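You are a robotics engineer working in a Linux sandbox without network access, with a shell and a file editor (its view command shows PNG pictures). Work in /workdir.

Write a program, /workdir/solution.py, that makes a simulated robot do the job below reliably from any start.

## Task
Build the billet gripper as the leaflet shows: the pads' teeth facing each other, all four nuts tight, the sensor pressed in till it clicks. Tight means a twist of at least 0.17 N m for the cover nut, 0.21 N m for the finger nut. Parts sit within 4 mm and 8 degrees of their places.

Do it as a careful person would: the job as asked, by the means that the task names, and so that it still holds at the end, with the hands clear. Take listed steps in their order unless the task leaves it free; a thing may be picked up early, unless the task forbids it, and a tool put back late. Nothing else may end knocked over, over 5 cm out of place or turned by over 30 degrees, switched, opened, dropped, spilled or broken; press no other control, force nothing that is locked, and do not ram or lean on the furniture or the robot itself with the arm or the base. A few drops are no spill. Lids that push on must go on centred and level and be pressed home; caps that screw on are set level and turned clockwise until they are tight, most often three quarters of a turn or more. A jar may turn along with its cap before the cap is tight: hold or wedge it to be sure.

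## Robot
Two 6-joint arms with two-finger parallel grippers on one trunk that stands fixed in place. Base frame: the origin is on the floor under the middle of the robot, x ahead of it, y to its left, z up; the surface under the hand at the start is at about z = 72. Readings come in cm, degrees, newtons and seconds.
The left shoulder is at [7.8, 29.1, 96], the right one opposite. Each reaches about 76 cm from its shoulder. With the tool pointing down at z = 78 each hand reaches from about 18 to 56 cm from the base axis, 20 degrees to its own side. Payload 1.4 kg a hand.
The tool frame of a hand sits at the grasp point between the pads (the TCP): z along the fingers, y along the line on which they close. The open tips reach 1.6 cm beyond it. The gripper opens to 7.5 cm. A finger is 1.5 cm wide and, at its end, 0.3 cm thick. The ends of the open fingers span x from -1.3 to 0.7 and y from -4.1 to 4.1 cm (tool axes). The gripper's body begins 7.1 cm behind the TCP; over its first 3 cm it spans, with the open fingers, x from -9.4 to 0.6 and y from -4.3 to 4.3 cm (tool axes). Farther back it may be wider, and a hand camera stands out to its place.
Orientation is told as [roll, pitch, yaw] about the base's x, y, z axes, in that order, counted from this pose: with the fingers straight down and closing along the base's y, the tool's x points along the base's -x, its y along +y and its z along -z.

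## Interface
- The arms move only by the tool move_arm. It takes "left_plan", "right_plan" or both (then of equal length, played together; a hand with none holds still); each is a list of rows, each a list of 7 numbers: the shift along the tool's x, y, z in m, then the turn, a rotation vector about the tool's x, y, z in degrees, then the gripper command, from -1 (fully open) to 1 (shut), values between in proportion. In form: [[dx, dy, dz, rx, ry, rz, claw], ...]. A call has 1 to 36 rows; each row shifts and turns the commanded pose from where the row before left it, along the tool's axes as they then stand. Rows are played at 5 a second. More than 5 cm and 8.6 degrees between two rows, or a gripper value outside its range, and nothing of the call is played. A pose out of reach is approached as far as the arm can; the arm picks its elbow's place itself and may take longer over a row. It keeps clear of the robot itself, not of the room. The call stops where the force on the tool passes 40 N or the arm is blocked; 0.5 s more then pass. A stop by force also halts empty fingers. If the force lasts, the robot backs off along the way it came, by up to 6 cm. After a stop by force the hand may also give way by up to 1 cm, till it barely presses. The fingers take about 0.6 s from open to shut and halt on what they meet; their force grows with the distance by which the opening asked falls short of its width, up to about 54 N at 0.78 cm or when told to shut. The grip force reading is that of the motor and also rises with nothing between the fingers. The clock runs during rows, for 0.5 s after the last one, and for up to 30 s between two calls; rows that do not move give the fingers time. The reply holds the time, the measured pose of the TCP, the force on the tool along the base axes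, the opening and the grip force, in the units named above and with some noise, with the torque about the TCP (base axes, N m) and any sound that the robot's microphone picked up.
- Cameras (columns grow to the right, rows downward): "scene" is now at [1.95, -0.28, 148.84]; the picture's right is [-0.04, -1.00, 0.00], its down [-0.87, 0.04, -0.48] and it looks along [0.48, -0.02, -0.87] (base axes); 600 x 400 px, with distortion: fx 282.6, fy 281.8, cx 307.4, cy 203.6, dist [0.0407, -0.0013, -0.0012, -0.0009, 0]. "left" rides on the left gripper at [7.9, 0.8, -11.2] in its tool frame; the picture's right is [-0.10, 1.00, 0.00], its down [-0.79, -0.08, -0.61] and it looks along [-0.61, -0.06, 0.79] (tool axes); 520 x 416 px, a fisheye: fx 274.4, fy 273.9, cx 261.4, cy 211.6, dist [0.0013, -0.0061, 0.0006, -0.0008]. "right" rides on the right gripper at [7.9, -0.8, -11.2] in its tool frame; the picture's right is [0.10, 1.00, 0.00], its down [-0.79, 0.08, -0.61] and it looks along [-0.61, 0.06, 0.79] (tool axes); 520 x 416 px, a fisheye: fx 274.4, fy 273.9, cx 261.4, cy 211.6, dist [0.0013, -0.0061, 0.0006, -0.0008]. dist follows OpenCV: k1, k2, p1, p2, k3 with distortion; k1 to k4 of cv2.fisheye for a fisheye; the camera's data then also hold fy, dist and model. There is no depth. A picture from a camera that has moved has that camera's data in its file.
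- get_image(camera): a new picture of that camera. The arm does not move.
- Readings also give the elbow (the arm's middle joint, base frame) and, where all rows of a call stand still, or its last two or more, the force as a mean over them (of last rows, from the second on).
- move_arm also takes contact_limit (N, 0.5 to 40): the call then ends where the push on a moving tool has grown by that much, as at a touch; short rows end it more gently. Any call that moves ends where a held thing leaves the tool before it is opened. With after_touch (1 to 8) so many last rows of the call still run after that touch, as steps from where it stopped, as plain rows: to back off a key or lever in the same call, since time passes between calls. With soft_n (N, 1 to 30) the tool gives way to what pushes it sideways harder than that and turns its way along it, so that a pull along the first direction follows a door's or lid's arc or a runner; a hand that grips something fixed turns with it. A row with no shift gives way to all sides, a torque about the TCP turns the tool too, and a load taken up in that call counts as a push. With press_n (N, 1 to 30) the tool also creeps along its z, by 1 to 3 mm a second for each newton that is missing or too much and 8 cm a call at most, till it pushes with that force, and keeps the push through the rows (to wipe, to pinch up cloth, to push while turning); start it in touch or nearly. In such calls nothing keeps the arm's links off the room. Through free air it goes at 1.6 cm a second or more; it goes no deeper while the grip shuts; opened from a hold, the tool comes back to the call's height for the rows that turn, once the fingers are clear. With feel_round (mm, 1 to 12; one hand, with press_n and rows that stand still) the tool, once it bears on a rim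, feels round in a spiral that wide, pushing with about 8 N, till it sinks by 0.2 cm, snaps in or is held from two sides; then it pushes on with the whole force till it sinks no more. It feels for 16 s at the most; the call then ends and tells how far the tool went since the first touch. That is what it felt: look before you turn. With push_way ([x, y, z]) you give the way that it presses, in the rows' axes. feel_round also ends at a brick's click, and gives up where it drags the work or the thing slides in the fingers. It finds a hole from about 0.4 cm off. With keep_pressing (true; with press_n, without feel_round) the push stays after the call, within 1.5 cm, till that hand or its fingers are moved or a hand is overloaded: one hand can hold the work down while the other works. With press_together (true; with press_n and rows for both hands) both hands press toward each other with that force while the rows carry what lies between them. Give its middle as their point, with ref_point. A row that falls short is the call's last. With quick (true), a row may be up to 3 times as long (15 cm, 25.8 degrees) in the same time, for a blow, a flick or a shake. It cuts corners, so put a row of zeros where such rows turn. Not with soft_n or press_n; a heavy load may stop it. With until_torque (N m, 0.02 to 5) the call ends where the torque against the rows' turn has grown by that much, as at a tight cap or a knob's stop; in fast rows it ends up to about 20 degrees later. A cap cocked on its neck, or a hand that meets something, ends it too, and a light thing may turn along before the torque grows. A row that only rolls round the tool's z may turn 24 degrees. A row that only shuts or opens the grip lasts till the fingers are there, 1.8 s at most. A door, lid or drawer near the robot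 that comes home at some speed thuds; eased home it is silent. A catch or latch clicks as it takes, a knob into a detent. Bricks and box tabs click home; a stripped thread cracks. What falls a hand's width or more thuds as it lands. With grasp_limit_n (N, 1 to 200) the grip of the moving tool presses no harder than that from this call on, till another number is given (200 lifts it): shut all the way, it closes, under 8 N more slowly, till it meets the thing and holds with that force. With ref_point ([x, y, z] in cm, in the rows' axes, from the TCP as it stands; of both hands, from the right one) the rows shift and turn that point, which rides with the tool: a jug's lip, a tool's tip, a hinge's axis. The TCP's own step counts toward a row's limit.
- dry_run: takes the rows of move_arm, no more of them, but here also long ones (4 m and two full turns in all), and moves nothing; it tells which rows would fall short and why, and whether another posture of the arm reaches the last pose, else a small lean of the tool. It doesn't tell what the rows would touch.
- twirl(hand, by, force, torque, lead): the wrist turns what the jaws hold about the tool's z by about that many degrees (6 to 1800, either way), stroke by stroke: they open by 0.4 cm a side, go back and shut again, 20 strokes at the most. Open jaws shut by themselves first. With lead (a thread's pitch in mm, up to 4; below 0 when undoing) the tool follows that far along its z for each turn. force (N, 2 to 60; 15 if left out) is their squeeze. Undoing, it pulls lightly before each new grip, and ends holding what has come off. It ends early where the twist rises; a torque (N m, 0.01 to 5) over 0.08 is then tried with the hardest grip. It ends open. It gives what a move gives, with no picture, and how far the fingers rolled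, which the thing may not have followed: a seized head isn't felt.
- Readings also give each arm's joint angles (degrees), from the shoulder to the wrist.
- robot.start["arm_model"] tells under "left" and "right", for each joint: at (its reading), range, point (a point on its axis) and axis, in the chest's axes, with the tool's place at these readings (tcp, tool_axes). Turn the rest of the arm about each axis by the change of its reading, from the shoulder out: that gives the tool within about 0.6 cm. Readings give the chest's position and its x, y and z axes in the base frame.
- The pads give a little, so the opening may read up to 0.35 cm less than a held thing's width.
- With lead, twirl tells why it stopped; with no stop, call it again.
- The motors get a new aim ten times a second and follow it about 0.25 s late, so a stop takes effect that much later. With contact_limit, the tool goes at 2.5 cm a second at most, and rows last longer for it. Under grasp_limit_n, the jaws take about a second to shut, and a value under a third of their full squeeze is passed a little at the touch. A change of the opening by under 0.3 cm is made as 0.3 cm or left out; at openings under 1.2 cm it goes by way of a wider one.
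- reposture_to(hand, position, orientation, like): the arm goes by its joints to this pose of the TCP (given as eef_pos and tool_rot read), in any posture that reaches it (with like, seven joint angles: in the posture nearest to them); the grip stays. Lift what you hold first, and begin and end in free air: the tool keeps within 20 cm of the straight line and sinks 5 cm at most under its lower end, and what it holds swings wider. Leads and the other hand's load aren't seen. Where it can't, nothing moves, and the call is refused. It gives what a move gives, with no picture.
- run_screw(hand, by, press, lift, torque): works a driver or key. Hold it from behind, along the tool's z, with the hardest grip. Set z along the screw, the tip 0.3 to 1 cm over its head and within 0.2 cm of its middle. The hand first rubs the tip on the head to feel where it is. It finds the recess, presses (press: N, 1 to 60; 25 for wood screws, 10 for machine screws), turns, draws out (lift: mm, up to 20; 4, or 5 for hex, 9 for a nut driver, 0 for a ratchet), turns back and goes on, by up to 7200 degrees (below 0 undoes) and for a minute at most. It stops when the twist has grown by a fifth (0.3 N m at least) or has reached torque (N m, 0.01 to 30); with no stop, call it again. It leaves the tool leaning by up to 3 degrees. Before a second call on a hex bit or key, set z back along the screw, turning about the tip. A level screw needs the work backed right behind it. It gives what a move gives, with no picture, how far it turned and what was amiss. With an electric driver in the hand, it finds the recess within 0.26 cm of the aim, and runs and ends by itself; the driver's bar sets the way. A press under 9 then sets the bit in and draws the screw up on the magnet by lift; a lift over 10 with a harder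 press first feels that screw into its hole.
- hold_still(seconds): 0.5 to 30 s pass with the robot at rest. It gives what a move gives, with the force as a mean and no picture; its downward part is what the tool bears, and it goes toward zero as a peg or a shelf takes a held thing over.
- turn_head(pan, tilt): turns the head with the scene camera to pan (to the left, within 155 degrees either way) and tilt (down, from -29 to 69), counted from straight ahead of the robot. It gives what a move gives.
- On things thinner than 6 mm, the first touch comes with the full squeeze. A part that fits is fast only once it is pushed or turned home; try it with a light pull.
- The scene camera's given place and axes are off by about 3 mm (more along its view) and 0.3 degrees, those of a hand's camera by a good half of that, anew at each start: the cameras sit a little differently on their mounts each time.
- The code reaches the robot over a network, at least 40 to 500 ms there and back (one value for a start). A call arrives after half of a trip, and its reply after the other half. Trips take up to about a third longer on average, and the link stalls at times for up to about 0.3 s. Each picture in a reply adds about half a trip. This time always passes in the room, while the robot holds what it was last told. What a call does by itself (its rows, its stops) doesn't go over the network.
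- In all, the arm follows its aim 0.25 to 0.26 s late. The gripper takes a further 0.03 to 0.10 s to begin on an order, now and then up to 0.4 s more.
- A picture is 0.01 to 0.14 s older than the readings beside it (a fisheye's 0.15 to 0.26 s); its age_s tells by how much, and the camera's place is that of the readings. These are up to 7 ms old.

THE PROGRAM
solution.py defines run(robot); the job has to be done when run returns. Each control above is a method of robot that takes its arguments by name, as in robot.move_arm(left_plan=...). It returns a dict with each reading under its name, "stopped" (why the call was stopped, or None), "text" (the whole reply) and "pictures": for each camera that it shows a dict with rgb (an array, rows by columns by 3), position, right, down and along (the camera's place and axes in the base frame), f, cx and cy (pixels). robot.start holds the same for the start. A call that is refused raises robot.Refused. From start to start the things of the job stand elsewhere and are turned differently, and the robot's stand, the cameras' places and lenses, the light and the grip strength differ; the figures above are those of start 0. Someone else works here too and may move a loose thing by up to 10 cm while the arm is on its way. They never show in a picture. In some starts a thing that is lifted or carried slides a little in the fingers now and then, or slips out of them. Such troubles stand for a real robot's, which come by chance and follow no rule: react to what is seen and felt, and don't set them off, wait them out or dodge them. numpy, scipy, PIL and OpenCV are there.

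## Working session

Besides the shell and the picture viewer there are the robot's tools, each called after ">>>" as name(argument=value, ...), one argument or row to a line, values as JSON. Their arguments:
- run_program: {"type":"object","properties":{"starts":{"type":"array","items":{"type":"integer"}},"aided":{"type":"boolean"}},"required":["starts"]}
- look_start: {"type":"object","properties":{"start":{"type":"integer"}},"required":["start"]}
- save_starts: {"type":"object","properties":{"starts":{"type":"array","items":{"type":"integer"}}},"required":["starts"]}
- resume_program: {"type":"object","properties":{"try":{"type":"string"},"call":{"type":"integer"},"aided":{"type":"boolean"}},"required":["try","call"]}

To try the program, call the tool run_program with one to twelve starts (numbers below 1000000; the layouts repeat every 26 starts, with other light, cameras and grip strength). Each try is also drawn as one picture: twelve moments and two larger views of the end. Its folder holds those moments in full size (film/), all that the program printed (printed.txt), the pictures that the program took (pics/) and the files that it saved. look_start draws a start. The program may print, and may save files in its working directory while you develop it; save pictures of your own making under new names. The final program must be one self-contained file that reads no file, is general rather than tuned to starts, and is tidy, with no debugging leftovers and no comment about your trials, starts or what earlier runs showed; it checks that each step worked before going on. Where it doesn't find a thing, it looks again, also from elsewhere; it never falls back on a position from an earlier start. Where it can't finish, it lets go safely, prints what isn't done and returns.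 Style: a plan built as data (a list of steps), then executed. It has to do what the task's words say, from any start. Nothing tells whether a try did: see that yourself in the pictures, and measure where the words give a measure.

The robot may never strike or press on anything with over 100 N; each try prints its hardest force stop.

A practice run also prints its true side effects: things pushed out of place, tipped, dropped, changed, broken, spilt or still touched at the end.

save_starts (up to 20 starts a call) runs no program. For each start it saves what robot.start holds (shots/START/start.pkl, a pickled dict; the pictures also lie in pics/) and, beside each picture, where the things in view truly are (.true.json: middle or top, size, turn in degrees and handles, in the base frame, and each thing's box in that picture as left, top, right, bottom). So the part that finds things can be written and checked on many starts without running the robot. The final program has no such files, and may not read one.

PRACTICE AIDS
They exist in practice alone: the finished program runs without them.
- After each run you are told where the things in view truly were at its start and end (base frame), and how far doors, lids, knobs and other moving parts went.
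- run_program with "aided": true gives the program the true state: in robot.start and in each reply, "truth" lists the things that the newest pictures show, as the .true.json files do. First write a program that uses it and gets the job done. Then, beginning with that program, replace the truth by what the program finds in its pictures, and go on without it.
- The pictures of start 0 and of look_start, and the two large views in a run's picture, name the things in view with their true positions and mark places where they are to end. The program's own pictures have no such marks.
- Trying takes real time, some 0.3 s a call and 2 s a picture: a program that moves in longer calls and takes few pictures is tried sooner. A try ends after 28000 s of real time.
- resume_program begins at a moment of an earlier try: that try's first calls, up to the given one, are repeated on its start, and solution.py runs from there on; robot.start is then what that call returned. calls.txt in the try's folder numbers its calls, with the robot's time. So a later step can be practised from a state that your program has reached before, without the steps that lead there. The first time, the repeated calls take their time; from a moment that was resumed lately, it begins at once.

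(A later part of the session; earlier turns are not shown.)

>>> run_program(
  starts=[12,13,14,15,16,17,18,19,20,21,23,25],
  aided=true,
)

```text
start 12: the program ran to its end; ended at 2059 s after 964 calls; force stops 0; side effects: none; picture: runs/046_start12/film.png
truly, at the start (base frame, cm): wedge piston middle [28.1, 20.4, 75.4], turned -90.0 degrees; cover plate middle [58.9, 36.3, 72.5], turned -118.0 degrees; jaw slider middle [30.2, -3.4, 74.8], turned 121.0 degrees; gripper finger middle [30.6, 35.5, 72.8], turned -143.0 degrees; toothed pad middle [34.9, 4.6, 72.8], turned -30.0 degrees; jaw slider middle [40.6, -33.2, 74.8], turned 178.0 degrees; gripper finger middle [42.4, 33.5, 72.8], turned 96.0 degrees; toothed pad middle [34.4, -16.1, 72.8], turned 20.0 degrees; cover nut middle [62.7, -1.3, 72.7], turned 81.0 degrees; finger nut middle [37.8, 13.8, 72.7], turned 166.0 degrees; cover nut middle [52.3, -16.7, 72.7], turned -122.0 degrees; finger nut middle [58.9, -11.1, 72.7], turned 164.0 degrees; jaw sensor middle [73.4, -26.0, 72.8], turned 46.0 degrees; short billet middle [39.8, -47.5, 73.6], turned -87.0 degrees; short billet middle [39.8, -56.0, 73.6], turned -94.0 degrees; short billet middle [52.8, -47.5, 73.6], turned 88.0 degrees
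truly, at the end (base frame, cm): wedge piston middle [50.7, 9.0, 78.2], turned -60.0 degrees; cover plate middle [50.8, 9.0, 79.1], turned 90.0 degrees; jaw slider middle [50.8, 12.9, 79.4], turned -91.0 degrees; gripper finger middle [46.8, 12.9, 80.4], turned -91.0 degrees; toothed pad middle [43.1, 12.6, 80.9], turned -92.0 degrees; jaw slider middle [50.8, 4.9, 79.4], turned -89.0 degrees; gripper finger middle [46.8, 5.1, 80.4], turned -92.0 degrees; toothed pad middle [43.2, 5.6, 80.9], turned 87.0 degrees; cover nut middle [50.8, 0.4, 80.3], turned 108.0 degrees; finger nut middle [50.7, 12.9, 81.9], turned 160.0 degrees; cover nut middle [50.8, 17.6, 80.3], turned -95.0 degrees; finger nut middle [50.7, 4.9, 81.9], turned -170.0 degrees; jaw sensor middle [46.7, 0.8, 78.8], turned 102.0 degrees; short billet middle [39.8, -56.0, 73.6], turned -94.0 degrees; short billet middle [39.8, -47.5, 73.6], turned -87.0 degrees; short billet middle [52.8, -56.0, 73.6], turned -92.0 degrees

OFF:  | cpu 94 real 1085 MB 649

start 13: the program ran to its end; ended at 1985 s after 1017 calls; force stops 0; side effects: none; picture: runs/046_start13/film.png
truly, at the start (base frame, cm): wedge piston middle [43.7, 28.4, 75.4], turned -3.0 degrees; cover plate middle [48.7, 50.3, 72.5], turned -65.0 degrees; jaw slider middle [57.4, -14.0, 74.8], turned 21.0 degrees; gripper finger middle [35.1, 12.5, 72.8], turned 73.0 degrees; toothed pad middle [34.7, -11.3, 72.8], turned -45.0 degrees; jaw slider middle [62.1, -26.2, 74.8], turned 46.0 degrees; gripper finger middle [36.7, 35.2, 72.8], turned 164.0 degrees; toothed pad middle [40.3, -18.6, 72.8], turned -34.0 degrees; cover nut middle [38.1, -29.4, 72.7], turned 89.0 degrees; finger nut middle [38.4, -4.3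, 72.7], turned -40.0 degrees; cover nut middle [28.0, -20.2, 72.7], turned -166.0 degrees; finger nut middle [29.5, -25.8, 72.7], turned 69.0 degrees; jaw sensor middle [45.7, -4.3, 72.8], turned 3.0 degrees
truly, at the end (base frame, cm): wedge piston middle [50.9, 13.9, 78.2], turned 90.0 degrees; cover plate middle [50.8, 14.0, 79.1], turned 90.0 degrees; jaw slider middle [50.8, 17.9, 79.4], turned 89.0 degrees; gripper finger middle [46.8, 10.0, 80.4], turned -89.0 degrees; toothed pad middle [43.1, 17.7, 80.9], turned -92.0 degrees; jaw slider middle [50.8, 10.1, 79.4], turned 91.0 degrees; gripper finger middle [46.8, 18.0, 80.4], turned -91.0 degrees; toothed pad middle [43.1, 10.3, 80.9], turned 89.0 degrees; cover nut middle [50.8, 5.4, 80.3], turned 105.0 degrees; finger nut middle [50.7, 17.9, 81.9], turned 47.0 degrees; cover nut middle [50.8, 22.6, 80.3], turned -85.0 degrees; finger nut middle [50.7, 10.1, 81.9], turned 123.0 degrees; jaw sensor middle [46.7, 5.8, 78.8], turned 108.0 degrees; short billet middle [39.8, -51.0, 73.6], turned -94.0 degrees; short billet middle [39.8, -42.5, 73.6], turned -87.0 degrees; short billet middle [52.8, -51.0, 73.6], turned -92.0 degrees
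Trouble: the left hand was stopped on its way: stopped in row 5 (left hand): the held thing left the tool; the
Trouble: the left hand was stopped: stopped in row 11 (left hand): the held thing left the tool; the commanded
OFF:  | cpu 118 real 1089 MB 881

start 14: the program ran to its end; ended at 2529 s after 1063 calls; force stops 0; side effects: none; picture: runs/046_start14/film.png
truly, at the start (base frame, cm): wedge piston middle [35.3, 29.8, 75.4], turned 116.0 degrees; cover plate middle [55.4, 40.1, 72.5], turned 73.0 degrees; jaw slider middle [37.4, -0.2, 74.8], turned 6.0 degrees; gripper finger middle [39.3, 52.6, 72.8], turned 109.0 degrees; toothed pad middle [39.4, -27.0, 72.8], turned -115.0 degrees; jaw slider middle [54.2, -10.5, 74.8], turned -53.0 degrees; gripper finger middle [63.6, 21.3, 72.8], turned 32.0 degrees; toothed pad middle [29.5, 13.8, 72.8], turned 60.0 degrees; cover nut middle [36.9, 16.9, 72.7], turned -40.0 degrees; finger nut middle [40.1, -11.9, 72.7], turned -132.0 degrees; cover nut middle [64.0, -16.3, 72.7], turned 154.0 degrees; finger nut middle [62.8, -2.7, 72.7], turned 98.0 degrees; jaw sensor middle [40.5, 7.8, 72.8], turned -55.0 degrees; short billet middle [39.8, -42.5, 73.6], turned -87.0 degrees; short billet middle [39.8, -51.0, 73.6], turned -94.0 degrees; short billet middle [52.8, -42.5, 73.6], turned 88.0 degrees
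truly, at the end (base frame, cm): wedge piston middle [50.8, 14.0, 78.2], turned 100.0 degrees; cover plate middle [50.8, 14.1, 79.1], turned -90.0 degrees; jaw slider middle [50.8, 18.1, 79.4], turned 89.0 degrees; gripper finger middle [46.8, 10.1, 80.4], turned -90.0 degrees; toothed pad middle [43.1, 10.5, 80.9], turned 89.0 degrees; jaw slider middle [50.8, 10.1, 79.4], turned -89.0 degrees; gripper finger middle [46.8, 18.1, 80.4], turned -91.0 degrees; toothed pad middle [43.1, 17.7, 80.9], turned -91.0 degrees; cover nut middle [50.8, 22.6, 80.3], turned 25.0 degrees; finger nut middle [50.7, 10.1, 81.9], turned -108.0 degrees; cover nut middle [50.8, 5.4, 80.3], turned 173.0 degrees; finger nut middle [50.7, 18.1, 81.9], turned 163.0 degrees; jaw sensor middle [46.7, 5.8, 78.8], turned 106.0 degrees; short billet middle [39.8, -51.0, 73.6], turned -94.0 degrees; short billet middle [39.8, -42.5, 73.6], turned -87.0 degrees; short billet middle [52.8, -51.0, 73.6], turned -92.0 degrees

OFF:  | cpu 133 real 1267 MB 810

start 15: the program ran to its end; ended at 1543 s after 785 calls; force stops 0; side effects: none; picture: runs/046_start15/film.png
truly, at the start (base frame, cm): wedge piston middle [31.2, 31.7, 75.4], turned -16.0 degrees; cover plate middle [35.9, 50.2, 72.5], turned 168.0 degrees; jaw slider middle [74.9, -5.6, 74.8], turned -64.0 degrees; gripper finger middle [33.2, 12.2, 72.8], turned -52.0 degrees; toothed pad middle [54.1, 31.7, 72.8], turned 121.0 degrees; jaw slider middle [56.6, -4.8, 74.8], turned 82.0 degrees; gripper finger middle [52.7, 45.3, 72.8], turned -179.0 degrees; toothed pad middle [33.6, -7.7, 72.8], turned 27.0 degrees; cover nut middle [47.0, -13.7, 72.7], turned -18.0 degrees; finger nut middle [58.4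, 8.2, 72.7], turned 38.0 degrees; cover nut middle [63.1, 14.0, 72.7], turned 20.0 degrees; finger nut middle [30.1, -24.1, 72.7], turned 115.0 degrees; jaw sensor middle [48.9, -4.4, 72.8], turned -100.0 degrees; short billet middle [39.8, -42.5, 73.6], turned -87.0 degrees; short billet middle [39.8, -51.0, 73.6], turned -94.0 degrees; short billet middle [52.8, -42.5, 73.6], turned 88.0 degrees
truly, at the end (base frame, cm): wedge piston middle [50.8, 14.0, 78.2], turned -62.0 degrees; cover plate middle [50.7, 14.0, 79.1], turned 90.0 degrees; jaw slider middle [50.7, 10.0, 79.4], turned 90.0 degrees; gripper finger middle [46.9, 18.2, 80.5], turned -92.0 degrees; toothed pad middle [54.1, 31.7, 72.8], turned 121.0 degrees; jaw slider middle [50.8, 18.1, 79.4], turned 89.0 degrees; gripper finger middle [46.8, 10.0, 80.3], turned -90.0 degrees; toothed pad middle [33.6, -7.7, 72.8], turned 27.0 degrees; cover nut middle [50.8, 22.6, 80.3], turned 11.0 degrees; finger nut middle [58.4, 8.2, 72.7], turned 38.0 degrees; cover nut middle [50.8, 5.4, 80.3], turned 34.0 degrees; finger nut middle [50.8, 18.1, 81.9], turned 155.0 degrees; jaw sensor middle [39.5, -2.2, 72.8], turned 58.0 degrees; short billet middle [39.8, -51.0, 73.6], turned -94.0 degrees; short billet middle [39.8, -42.5, 73.6], turned -87.0 degrees; short billet middle [52.8, -51.0, 73.6], turned -92.0 degrees
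Trouble: the left hand was stopped: stopped in row 6 (left hand): the held thing left the tool; the commanded 
Trouble: no finger nut is within reach.
Trouble: no finger nut is within reach.
Trouble: no finger nut is within reach.
Trouble: no finger nut is within reach.
Trouble: no finger nut is within reach.
Trouble: no finger nut is within reach.
Not done: right finger nut, left pad, right pad, sensor (gave up after 6 tries).
OFF: left finger [0.2 0.2 0.1]; right finger nut [0.1 8.1 0.1]; left pad [11.1 14.1 -8.1]; right pad [ -9.4 -18.1  -8.1]; sensor [-7.1 -8.  -5.9] | cpu 141 real 978 MB 537

start 16: the program ran to its end; ended at 2288 s after 1071 calls; force stops 0; side effects: none; picture: runs/046_start16/film.png
truly, at the start (base frame, cm): wedge piston middle [52.3, -17.1, 75.4], turned 143.0 degrees; cover plate middle [75.2, -12.7, 72.5], turned 9.0 degrees; jaw slider middle [17.2, -57.7, 74.8], turned 42.0 degrees; gripper finger middle [64.2, 3.9, 72.8], turned -145.0 degrees; toothed pad middle [41.9, -58.7, 72.8], turned -71.0 degrees; jaw slider middle [59.6, -42.5, 74.8], turned -138.0 degrees; gripper finger middle [59.5, -5.9, 72.8], turned -125.0 degrees; toothed pad middle [21.5, -40.6, 72.8], turned 89.0 degrees; cover nut middle [31.4, -35.3, 72.7], turned -50.0 degrees; finger nut middle [48.3, -53.4, 72.7], turned 92.0 degrees; cover nut middle [41.5, -48.2, 72.7], turned 95.0 degrees; finger nut middle [31.0, -60.8, 72.7], turned 155.0 degrees; jaw sensor middle [34.4, -41.6, 72.8], turned -115.0 degrees
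truly, at the end (base frame, cm): wedge piston middle [52.9, -33.2, 78.2], turned 127.0 degrees; cover plate middle [53.0, -33.1, 79.1], turned 45.0 degrees; gripper finger middle [47.3, -33.1, 80.4], turned -136.0 degrees; toothed pad middle [49.8, -25.2, 80.9], turned -137.0 degrees; gripper finger middle [52.7, -27.5, 80.4], turned -135.0 degrees; toothed pad middle [44.9, -30.2, 80.9], turned 43.0 degrees; cover nut middle [46.8, -39.2, 80.3], turned 17.0 degrees; finger nut middle [55.5, -30.3, 81.9], turned 134.0 degrees; cover nut middle [59.0, -27.0, 80.3], turned 136.0 degrees; finger nut middle [50.0, -35.9, 81.9], turned -122.0 degrees; jaw sensor middle [44.2, -36.0, 78.8], turned 62.0 degrees; short billet middle [5.2, -65.3, 73.6], turned -132.0 degrees; short billet middle [14.4, -74.5, 73.6], turned 43.0 degrees; short billet middle [-0.8, -71.3, 73.6], turned -139.0 degrees; short billet middle [8.3, -80.5, 73.6], turned -137.0 degrees
Trouble: no slider is within reach.
OFF: left slider unseen; right slider unseen; left finger [-0.3 -0.   0. ]; left finger nut [-0.3 -0.   0.1]; left pad [-0.3 -0.   0. ] | cpu 199 real 1315 MB 833

start 17: the program ran to its end; ended at 2321 s after 1275 calls; force stops 0; side effects: none; picture: runs/046_start17/film.png
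truly, at the start (base frame, cm): wedge piston middle [60.7, 2.0, 75.4], turned 76.0 degrees; cover plate middle [57.0, 32.7, 72.5], turned -70.0 degrees; jaw slider middle [48.7, -16.7, 74.8], turned -62.0 degrees; gripper finger middle [37.1, 42.2, 72.8], turned -161.0 degrees; toothed pad middle [32.8, -32.9, 72.8], turned -107.0 degrees; jaw slider middle [35.0, -18.1, 74.8], turned -121.0 degrees; gripper finger middle [39.3, 25.6, 72.8], turned -68.0 degrees; toothed pad middle [63.2, 16.8, 72.8], turned 13.0 degrees; cover nut middle [37.2, 12.5, 72.7], turned -8.0 degrees; finger nut middle [54.8, -14.4, 72.7], turned -39.0 degrees; cover nut middle [62.1, -3.2, 72.7], turned -41.0 degrees; finger nut middle [38.5, -28.7, 72.7], turned -77.0 degrees; jaw sensor middle [58.6, -8.3, 72.8], turned -76.0 degrees; short billet middle [39.8, -47.5, 73.6], turned -87.0 degrees; short billet middle [39.8, -56.0, 73.6], turned -94.0 degrees; short billet middle [52.8, -47.5, 73.6], turned 88.0 degrees
truly, at the end (base frame, cm): wedge piston middle [50.9, 8.9, 78.2], turned 76.0 degrees; cover plate middle [50.8, 8.9, 79.1], turned -90.0 degrees; gripper finger middle [46.8, 5.0, 80.4], turned -88.0 degrees; toothed pad middle [43.1, 12.5, 80.9], turned -91.0 degrees; jaw slider middle [50.8, 12.8, 79.4], turned -91.0 degrees; gripper finger middle [46.8, 12.8, 80.4], turned -91.0 degrees; toothed pad middle [43.1, 5.3, 80.9], turned 90.0 degrees; cover nut middle [50.8, 17.6, 80.3], turned 58.0 degrees; finger nut middle [50.7, 12.8, 81.9], turned -19.0 degrees; cover nut middle [50.8, 0.4, 80.3], turned -34.0 degrees; finger nut middle [50.7, 5.2, 81.9], turned -48.0 degrees; jaw sensor middle [46.7, 0.8, 78.8], turned 107.0 degrees; short billet middle [39.8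, -56.0, 73.6], turned -94.0 degrees; short billet middle [39.8, -47.5, 73.6], turned -87.0 degrees; short billet middle [52.8, -56.0, 73.6], turned -92.0 degrees; short billet middle [52.8, -47.5, 73.6], turned 88.0 degrees
Trouble: the left hand was stopped: stopped in row 7 (left hand): the held thing left the tool; the commanded 
OFF: right slider [0.  7.9 0.1]; right finger nut [-0.1  0.3  0.1] | cpu 113 real 1227 MB 809

start 18: the program ran to its end; ended at 885 s after 454 calls; force stops 0; side effects: none; picture: runs/046_start18/film.png
truly, at the start (base frame, cm): wedge piston middle [46.8, 6.6, 75.4], turned -66.0 degrees; cover plate middle [53.6, 30.9, 72.5], turned 45.0 degrees; jaw slider middle [50.4, -28.5, 74.8], turned -124.0 degrees; gripper finger middle [42.2, -3.1, 72.8], turned -48.0 degrees; toothed pad middle [49.0, -19.0, 72.8], turned 64.0 degrees; jaw slider middle [39.7, -36.6, 74.8], turned 18.0 degrees; gripper finger middle [40.5, 13.6, 72.8], turned 172.0 degrees; toothed pad middle [63.3, -39.5, 72.8], turned 107.0 degrees; cover nut middle [48.0, -37.0, 72.7], turned 65.0 degrees; finger nut middle [53.6, -2.3, 72.7], turned 55.0 degrees; cover nut middle [70.2, -12.4, 72.7], turned -66.0 degrees; finger nut middle [38.8, -20.8, 72.7], turned -69.0 degrees; jaw sensor middle [45.0, -12.7, 72.8], turned 107.0 degrees
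truly, at the end (base frame, cm): wedge piston middle [60.9, -1.0, 78.2], turned -66.0 degrees; cover plate middle [60.9, -1.1, 79.1], turned 90.0 degrees; jaw slider middle [60.8, 3.1, 79.4], turned -90.0 degrees; gripper finger middle [42.2, -3.1, 72.8], turned -48.0 degrees; toothed pad middle [49.0, -19.0, 72.8], turned 64.0 degrees; jaw slider middle [60.9, -5.1, 79.4], turned 90.0 degrees; gripper finger middle [40.5, 13.6, 72.8], turned 172.0 degrees; toothed pad middle [63.3, -39.5, 72.8], turned 107.0 degrees; cover nut middle [60.8, 7.6, 80.3], turned 99.0 degrees; finger nut middle [39.8, 2.1, 72.7], turned 99.0 degrees; cover nut middle [70.2, -12.4, 72.7], turned -66.0 degrees; finger nut middle [38.8, -20.8, 72.7], turned -69.0 degrees; jaw sensor middle [45.0, -12.7, 72.8], turned 107.0 degrees; short billet middle [49.8, -57.5, 73.6], turned -87.0 degrees; short billet middle [49.8, -66.0, 73.6], turned -94.0 degrees
Trouble: no cover nut is within reach.
Trouble: no cover nut is within reach.
Trouble: no cover nut is within reach.
Trouble: no cover nut is within reach.
Trouble: no cover nut is within reach.
Trouble: no cover nut is within reach.
Not done: right cover nut, left finger, right finger, left finger nut, right finger nut, left pad, right pad, 
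OFF: left slider [-0.1  0.2  0.1]; right cover nut [ 9.3 -2.7 -7.5]; left finger [-14.7  -6.   -7.6]; right finger [-14.7   2.   -7.6]; left finger nut [-21.1  -0.8  -9.1]; right finger nut [-21.1   7.2  -9.1]; left pad [ -4.2 -21.5  -8.1]; right pad [ -4.2 -14.3  -8.1]; sensor [-11.8  -3.4  -5.9] | cpu 76 real 584 MB 313

start 19: the program ran to its end; ended at 1914 s after 821 calls; force stops 0; side effects: none; picture: runs/046_start19/film.png
truly, at the start (base frame, cm): wedge piston middle [38.2, 29.9, 75.4], turned 68.0 degrees; cover plate middle [57.8, 30.2, 72.5], turned -52.0 degrees; jaw slider middle [53.0, -6.8, 74.8], turned -7.0 degrees; gripper finger middle [41.0, 53.9, 72.8], turned -120.0 degrees; toothed pad middle [33.9, -21.9, 72.8], turned 137.0 degrees; jaw slider middle [60.2, -20.1, 74.8], turned 65.0 degrees; gripper finger middle [50.3, 46.3, 72.8], turned 86.0 degrees; toothed pad middle [29.0, -4.3, 72.8], turned 105.0 degrees; cover nut middle [60.0, 5.4, 72.7], turned 104.0 degrees; finger nut middle [59.4, -4.4, 72.7], turned 9.0 degrees; cover nut middle [36.7, 21.3, 72.7], turned -114.0 degrees; finger nut middle [34.8, 2.2, 72.7], turned -136.0 degrees; jaw sensor middle [44.2, -6.2, 72.8], turned -45.0 degrees; short billet middle [39.8, -42.5, 73.6], turned -87.0 degrees; short billet middle [39.8, -51.0, 73.6], turned -94.0 degrees; short billet middle [52.8, -42.5, 73.6], turned 88.0 degrees
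truly, at the end (base frame, cm): wedge piston middle [50.9, 14.0, 78.2], turned 53.0 degrees; cover plate middle [50.8, 14.0, 79.1], turned -90.0 degrees; jaw slider middle [50.8, 18.0, 79.4], turned -90.0 degrees; gripper finger middle [41.0, 53.9, 72.8], turned -120.0 degrees; toothed pad middle [33.9, -21.9, 72.8], turned 137.0 degrees; jaw slider middle [50.8, 10.3, 79.4], turned 90.0 degrees; gripper finger middle [50.3, 46.3, 72.8], turned 86.0 degrees; toothed pad middle [29.0, -4.3, 72.8], turned 105.0 degrees; cover nut middle [60.0, 5.4, 72.7], turned 104.0 degrees; finger nut middle [30.8, 9.0, 72.7], turned 39.0 degrees; cover nut middle [50.8, 22.6, 80.3], turned -66.0 degrees; finger nut middle [34.8, 2.2, 72.7], turned -136.0 degrees; jaw sensor middle [30.1, 17.1, 72.8], turned -30.0 degrees; short billet middle [39.8, -51.0, 73.6], turned -94.0 degrees; short billet middle [39.8, -42.5, 73.6], turned -87.0 degrees; short billet middle [52.8, -51.0, 73.6], turned -92.0 degrees
Trouble: the right hand's camera does not find the housing.
Trouble: the right hand's camera does not find the housing.
Trouble: the right hand's camera does not find the housing.
Trouble: the right hand falls short of its goal.
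Trouble: the cover nut could not be picked up.
Trouble: the cover nut could not be picked up.
Trouble: the cover nut could not be picked up.
Trouble: the cover nut could not be picked up.
OFF: right slider [0.  0.3 0.1]; right cover nut [ 9.2  0.  -7.5]; left finger [ 3.5 28.3 -7.6]; right finger [ 3.5 36.3 -7.6]; left finger nut [-20.   -9.   -9.1]; right finger nut [-16.   -7.8  -9.1]; left pad [-14.1 -21.9  -8.1]; right pad [-14.1 -14.7  -8.1]; sensor [-16.6  11.3  -5.9] | cpu 185 real 1042 MB 557

start 20: the program ran to its end; ended at 2236 s after 1050 calls; force stops 0; side effects: none; picture: runs/046_start20/film.png
truly, at the start (base frame, cm): wedge piston middle [64.4, -6.5, 75.4], turned 73.0 degrees; cover plate middle [66.4, 32.6, 72.5], turned -27.0 degrees; jaw slider middle [35.5, -8.1, 74.8], turned -85.0 degrees; gripper finger middle [36.6, 13.8, 72.8], turned -32.0 degrees; toothed pad middle [51.2, -18.5, 72.8], turned -115.0 degrees; jaw slider middle [65.3, 3.0, 74.8], turned -109.0 degrees; gripper finger middle [62.2, 15.2, 72.8], turned 69.0 degrees; toothed pad middle [42.8, 0.8, 72.8], turned -94.0 degrees; cover nut middle [32.0, 0.4, 72.7], turned -159.0 degrees; finger nut middle [53.0, -27.6, 72.7], turned -178.0 degrees; cover nut middle [41.7, -26.7, 72.7], turned -38.0 degrees; finger nut middle [65.1, -13.3, 72.7], turned 154.0 degrees; jaw sensor middle [32.9, -19.3, 72.8], turned -117.0 degrees
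truly, at the end (base frame, cm): wedge piston middle [50.8, 3.9, 78.2], turned 80.0 degrees; cover plate middle [50.8, 4.0, 79.1], turned -90.0 degrees; jaw slider middle [50.8, 8.0, 79.4], turned -91.0 degrees; gripper finger middle [46.8, 8.0, 80.4], turned -91.0 degrees; toothed pad middle [43.2, 7.7, 80.9], turned -91.0 degrees; jaw slider middle [50.8, 0.0, 79.4], turned -89.0 degrees; gripper finger middle [46.8, 0.1, 80.4], turned -91.0 degrees; toothed pad middle [43.1, 0.5, 80.9], turned 89.0 degrees; cover nut middle [50.8, 12.6, 80.3], turned -106.0 degrees; finger nut middle [50.7, 8.0, 81.9], turned -151.0 degrees; cover nut middle [50.8, -4.6, 80.3], turned 0.0 degrees; finger nut middle [50.7, 0.0, 81.9], turned 155.0 degrees; jaw sensor middle [46.7, -4.2, 78.8], turned 107.0 degrees; short billet middle [39.8, -52.5, 73.6], turned -87.0 degrees; short billet middle [39.8, -61.0, 73.6], turned -94.0 degrees; short billet middle [52.8, -52.5, 73.6], turned 88.0 degrees
Trouble: the right hand was stopped: stopped in row 6 (right hand): the held thing left the tool; the commande
Trouble: the left hand was stopped: stopped in row 7 (left hand): the held thing left the tool; the commanded 
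OFF:  | cpu 142 real 1203 MB 750

start 21: the program ran to its end; ended at 2259 s after 1087 calls; force stops 0; side effects: none; picture: runs/046_start21/film.png
truly, at the start (base frame, cm): wedge piston middle [36.2, -14.4, 75.4], turned -163.0 degrees; cover plate middle [65.1, 25.3, 72.5], turned 160.0 degrees; jaw slider middle [37.6, -21.1, 74.8], turned 156.0 degrees; gripper finger middle [42.6, 33.3, 72.8], turned 88.0 degrees; toothed pad middle [56.1, -37.9, 72.8], turned 58.0 degrees; jaw slider middle [45.6, 1.4, 74.8], turned 69.0 degrees; gripper finger middle [40.7, 18.8, 72.8], turned 132.0 degrees; toothed pad middle [44.9, -22.3, 72.8], turned -151.0 degrees; cover nut middle [54.6, -28.0, 72.7], turned -144.0 degrees; finger nut middle [43.3, -35.1, 72.7], turned 137.0 degrees; cover nut middle [45.4, -8.7, 72.7], turned -66.0 degrees; finger nut middle [38.7, -3.5, 72.7], turned -74.0 degrees; jaw sensor middle [46.4, -42.4, 72.8], turned -163.0 degrees; short billet middle [44.8, -57.5, 73.6], turned -87.0 degrees
truly, at the end (base frame, cm): wedge piston middle [55.9, -1.1, 78.2], turned -163.0 degrees; cover plate middle [55.8, -1.0, 79.1], turned 90.0 degrees; gripper finger middle [51.8, -4.9, 80.4], turned -91.0 degrees; toothed pad middle [48.2, -4.4, 80.9], turned 89.0 degrees; jaw slider middle [55.7, 3.0, 79.4], turned 90.0 degrees; gripper finger middle [51.8, 2.9, 80.4], turned -90.0 degrees; toothed pad middle [48.0, 2.5, 80.9], turned -91.0 degrees; cover nut middle [55.8, -9.6, 80.3], turned -123.0 degrees; finger nut middle [55.7, -4.9, 81.9], turned 178.0 degrees; cover nut middle [55.8, 7.6, 80.3], turned -44.0 degrees; finger nut middle [55.7, 3.0, 81.9], turned -68.0 degrees; jaw sensor middle [51.7, -9.2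, 78.8], turned 105.0 degrees; short billet middle [44.8, -57.5, 73.6], turned -87.0 degrees; short billet middle [44.8, -66.0, 73.6], turned -94.0 degrees; short billet middle [57.8, -57.5, 73.6], turned 88.0 degrees; short billet middle [57.8, -66.0, 73.6], turned -92.0 degrees

OFF:  | cpu 99 real 1121 MB 754

start 23: the program ran to its end; ended at 420 s after 248 calls; force stops 0; side effects: bg cover is still touched; picture: runs/046_start23/film.png
truly, at the start (base frame, cm): wedge piston middle [61.5, 0.7, 75.4], turned 125.0 degrees; cover plate middle [55.0, 48.0, 72.5], turned 76.0 degrees; jaw slider middle [34.9, -18.6, 74.8], turned -48.0 degrees; gripper finger middle [42.4, 47.5, 72.8], turned -127.0 degrees; toothed pad middle [54.4, -18.5, 72.8], turned -29.0 degrees; jaw slider middle [58.0, -5.6, 74.8], turned 41.0 degrees; gripper finger middle [36.5, 26.7, 72.8], turned 70.0 degrees; toothed pad middle [52.7, -29.3, 72.8], turned 36.0 degrees; cover nut middle [41.4, 5.5, 72.7], turned 30.0 degrees; finger nut middle [46.3, -3.3, 72.7], turned -111.0 degrees; cover nut middle [38.9, -7.8, 72.7], turned 88.0 degrees; finger nut middle [52.1, -11.1, 72.7], turned -87.0 degrees; jaw sensor middle [41.1, -23.6, 72.8], turned 165.0 degrees; short billet middle [39.8, -42.5, 73.6], turned -87.0 degrees; short billet middle [39.8, -51.0, 73.6], turned -94.0 degrees; short billet middle [52.8, -42.5, 73.6], turned 88.0 degrees
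truly, at the end (base frame, cm): wedge piston middle [50.9, 14.0, 78.2], turned 139.0 degrees; cover plate middle [50.5, 14.4, 87.1], turned -89.0 degrees; jaw slider middle [50.8, 10.0, 79.4], turned -90.0 degrees; gripper finger middle [42.4, 47.5, 72.8], turned -127.0 degrees; toothed pad middle [54.4, -18.5, 72.8], turned -29.0 degrees; jaw slider middle [50.8, 18.0, 79.4], turned 90.0 degrees; gripper finger middle [36.5, 26.7, 72.8], turned 70.0 degrees; toothed pad middle [52.7, -29.3, 72.8], turned 36.0 degrees; cover nut middle [41.4, 5.5, 72.7], turned 30.0 degrees; finger nut middle [46.3, -3.3, 72.7], turned -111.0 degrees; cover nut middle [38.9, -7.8, 72.7], turned 88.0 degrees; finger nut middle [52.1, -11.1, 72.7], turned -87.0 degrees; jaw sensor middle [41.1, -23.6, 72.8], turned 165.0 degrees; leaflet middle [77.4, 26.3, 85.3], turned -80.0 degrees
Trouble: the right hand falls short of its goal.
Trouble: the right hand falls short of its goal.
Trouble: the right hand falls short of its goal.
Trouble: the right hand falls short of its goal.
Trouble: the right hand falls short of its goal.
Trouble: the right hand falls short of its goal.
Not done: cover, left cover nut, right cover nut, left finger, right finger, left finger nut, right finger nut
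The hands could not be put away: the right hand falls short of its goal.
OFF: piston [ 0.4 -0.4  0.1]; left slider [ 0.3 -0.4  0.1]; right slider [ 0.3 -0.4  0.1]; cover [0.  0.  8.1]; left cover nut [ -9.1 -17.5  -7.5]; right cover nut [-9.1 -0.3 -7.5]; left finger [-10.    8.3  -7.6]; right finger [-10.   16.3  -7.6]; left finger nut [ -4.2 -21.7  -9.1]; right finger nut [ -4.2 -13.7  -9.1]; left pad [ 11.6 -36.5  -8.1]; right pad [ 11.6 -29.3  -8.1]; sensor [ -5.3 -29.8  -5.9] | cpu 60 real 405 MB 616

start 25: the program ran to its end; ended at 382 s after 184 calls; force stops 0; side effects: none; picture: runs/046_start25/film.png
truly, at the start (base frame, cm): wedge piston middle [38.6, 6.0, 75.4], turned 137.0 degrees; cover plate middle [67.2, -5.5, 72.5], turned 70.0 degrees; jaw slider middle [35.0, -32.0, 74.8], turned 30.0 degrees; gripper finger middle [63.1, 15.2, 72.8], turned 105.0 degrees; toothed pad middle [46.8, 4.3, 72.8], turned -132.0 degrees; jaw slider middle [56.0, -19.0, 74.8], turned -13.0 degrees; gripper finger middle [49.9, 18.0, 72.8], turned 114.0 degrees; toothed pad middle [17.9, -34.0, 72.8], turned 92.0 degrees; cover nut middle [17.4, -23.4, 72.7], turned 163.0 degrees; finger nut middle [43.4, -27.4, 72.7], turned 13.0 degrees; cover nut middle [30.0, -8.4, 72.7], turned 72.0 degrees; finger nut middle [35.7, -5.1, 72.7], turned 39.0 degrees; jaw sensor middle [24.9, -12.1, 72.8], turned 150.0 degrees
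truly, at the end (base frame, cm): wedge piston middle [49.3, -8.3, 78.2], turned 123.0 degrees; cover plate middle [67.2, -5.5, 72.5], turned 70.0 degrees; jaw slider middle [52.3, -5.5, 79.4], turned 45.0 degrees; gripper finger middle [63.1, 15.2, 72.8], turned 105.0 degrees; toothed pad middle [46.8, 4.3, 72.8], turned -132.0 degrees; jaw slider middle [46.5, -11.3, 79.4], turned 45.0 degrees; gripper finger middle [49.9, 18.0, 72.8], turned 114.0 degrees; toothed pad middle [17.9, -34.0, 72.8], turned 92.0 degrees; cover nut middle [17.4, -23.4, 72.7], turned 163.0 degrees; finger nut middle [43.4, -27.4, 72.7], turned 13.0 degrees; cover nut middle [30.0, -8.4, 72.7], turned 72.0 degrees; finger nut middle [35.7, -5.1, 72.7], turned 39.0 degrees; jaw sensor middle [24.9, -12.1, 72.8], turned 150.0 degrees; short billet middle [10.8, -49.7, 73.6], turned 43.0 degrees; short billet middle [4.8, -55.7, 73.6], turned -137.0 degrees; short billet middle [1.6, -40.5, 73.6], turned -132.0 degrees
Trouble: no cover is within reach.
Trouble: no cover is within reach.
Trouble: no cover is within reach.
Trouble: no cover is within reach.
Trouble: no cover is within reach.
Trouble: no cover is within reach.
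Not done: cover, left cover nut, right cover nut, left finger, right finger, left finger nut, right finger nut
OFF: piston [-17.9  -2.8   0.1]; left slider [-14.9  -4.    0.1]; right slider [-14.9   4.    0.1]; cover [ 0.   0.  -6.5]; left cover nut [-37.2 -11.5  -7.5]; right cover nut [-37.2   5.7  -7.5]; left finger [-0.1 16.7 -7.6]; right finger [-0.1 24.7 -7.6]; left finger nut [-31.5  -3.6  -9.1]; right finger nut [-23.8 -17.9  -9.1]; left pad [-12.7   6.2  -8.1]; right pad [-12.7  13.4  -8.1]; sensor [-38.2   1.6  -5.9] | cpu 76 real 409 MB 258
```

```bash
cd /workdir/runs; echo 15; grep -E "carry|Trouble|stock|Done: piston" 046_start15/log.txt | cut -c1-150 | head -8; echo 23; awk '/Done: right slider/{p=1} p' 046_start23/log.txt | cut -c1-200 | head -22; echo 19; head -30 046_start19/log.txt | cut -c1-130
```

```text
15
stock: housing 1.00 [52.4 12.8 76.2] -1; cover 0.86 [36.5 50.6 72.4] 168; finger nut 0.83 [ 30.5 -23.5  72.6] 0; pad 0.82 [34.  -7.2 72.7] 24; piston 
#45 carry sensor left 8.55 relay Grip(point=(0, 0, 3.3), across=0, width=1.42, cost=0, skew=0, short=0) 29.01 29.0
#49 carry piston left -0.54 final Grip(point=(0, 0, 5.4), across=0, width=1.1, cost=0, skew=0, short=0) 20.01 19.98
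Done: piston.
#84 carry slider left 1.83 final Grip(point=(0, 0, 3.05), across=90, width=2.74, cost=0, skew=0, short=0) 40.03 39.98
Trouble: the left hand was stopped: stopped in row 6 (left hand): the held thing left the tool; the commanded pose is now the measured one.
#106 carry slider left 2.91 final Grip(point=(0, 0, 3.05), across=90, width=2.74, cost=0, skew=0, short=0) 45.01 44.98
#110 carry slider left 2.29 final Grip(point=(0, 0, 3.05), across=90, width=2.74, cost=0, skew=0, short=0) 45.03 44.98
23
Done: right slider.
== saved 3 at call 204 time 355.1 real 357
   TRUE jaw slider [50.8, 10.0, 79.4] -90.0 0
   TRUE jaw slider [50.8, 18.0, 79.4] 90.0 0
#208 carry cover left 0.59 final Grip(point=(0, 0, 0.9), across=0, width=5.6, cost=0.0, skew=0, short=0) 15.16 14.96
#220 pick miss [ 0.08  0.1   0.06 -0.38 -0.22  0.3 ]
#221 closed 5.58 5.6
#225 hover [ 0.05  0.29  4.43  0.31 -0.01  0.57]
#226 watch [True] [ 0.07  0.32  4.44  0.37 -0.17  0.63]
Trouble: the right hand falls short of its goal.
== saved t228 at call 228 time 403.2 real 390
Trouble: the right hand falls short of its goal.
== saved t231 at call 231 time 405.7 real 393
Trouble: the right hand falls short of its goal.
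== saved t234 at call 234 time 408.3 real 395
Trouble: the right hand falls short of its goal.
== saved t237 at call 237 time 410.9 real 397
Trouble: the right hand falls short of its goal.
== saved t240 at call 240 time 413.5 real 400
Trouble: the right hand falls short of its goal.
== saved t244 at call 244 time 418.3 real 403
Not done: cover, left cover nut, right cover nut, left finger, right finger, left finger nut, right finger nut, left pad, right pad, sensor (gave up after 6 tries).
19
  #29 r sees housing q0.73 n535 blur 23.1 surprise 7.2
  #29 r sees housing q0.73 n535 blur 23.7 surprise 6.9
  #31 r sees housing q0.73 n450 blur 21.2 surprise 8.0
  #31 r sees housing q0.73 n449 blur 21.8 surprise 7.6
  #33 r sees housing q0.70 n322 blur 17.7 surprise 7.4
  #33 r sees housing q0.70 n322 blur 18.1 surprise 7.2
  #35 r sees housing q0.49 n544 blur 20.2 surprise 5.9
  #37 r sees housing q0.72 n581 blur 2.9 surprise 10.8
  #37 r sees housing q0.72 n581 blur 7.8 surprise 7.0
  #39 r sees housing q0.69 n353 blur 3.4 surprise 9.8
  #39 r sees housing q0.70 n353 blur 6.5 surprise 7.7
  #41 r sees housing q0.72 n498 blur 2.9 surprise 10.0
  #41 r sees housing q0.72 n497 blur 6.6 surprise 6.5
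Trouble: the right hand's camera does not find the housing.
== saved t41 at call 41 time 101.5 real 79
  #65 r sees housing q0.73 n581 blur 2.9 surprise 11.4
  #65 r sees housing q0.74 n580 blur 8.4 surprise 6.8
  #68 r sees housing q0.74 n487 blur 2.6 surprise 10.2
  #68 r sees housing q0.74 n488 blur 7.7 surprise 6.0
  #70 r sees housing q0.71 n458 blur 3.5 surprise 11.2
  #70 r sees housing q0.72 n458 blur 7.8 surprise 7.8
  #72 r sees housing q0.68 n341 blur 2.8 surprise 8.1
  #72 r sees housing q0.69 n343 blur 4.7 surprise 6.8
  #74 r sees housing q0.69 n583 blur 1.8 surprise 9.6
  #74 r sees housing q0.70 n584 blur 5.9 surprise 6.5
  #76 r sees housing q0.72 n570 blur 3.1 surprise 10.7
  #76 r sees housing q0.73 n571 blur 7.7 surprise 7.2
  #78 r sees housing q0.67 n349 blur 3.3 surprise 9.5
  #78 r sees housing q0.69 n348 blur 6.2 surprise 7.9
Trouble: the right hand's camera does not find the housing.
```

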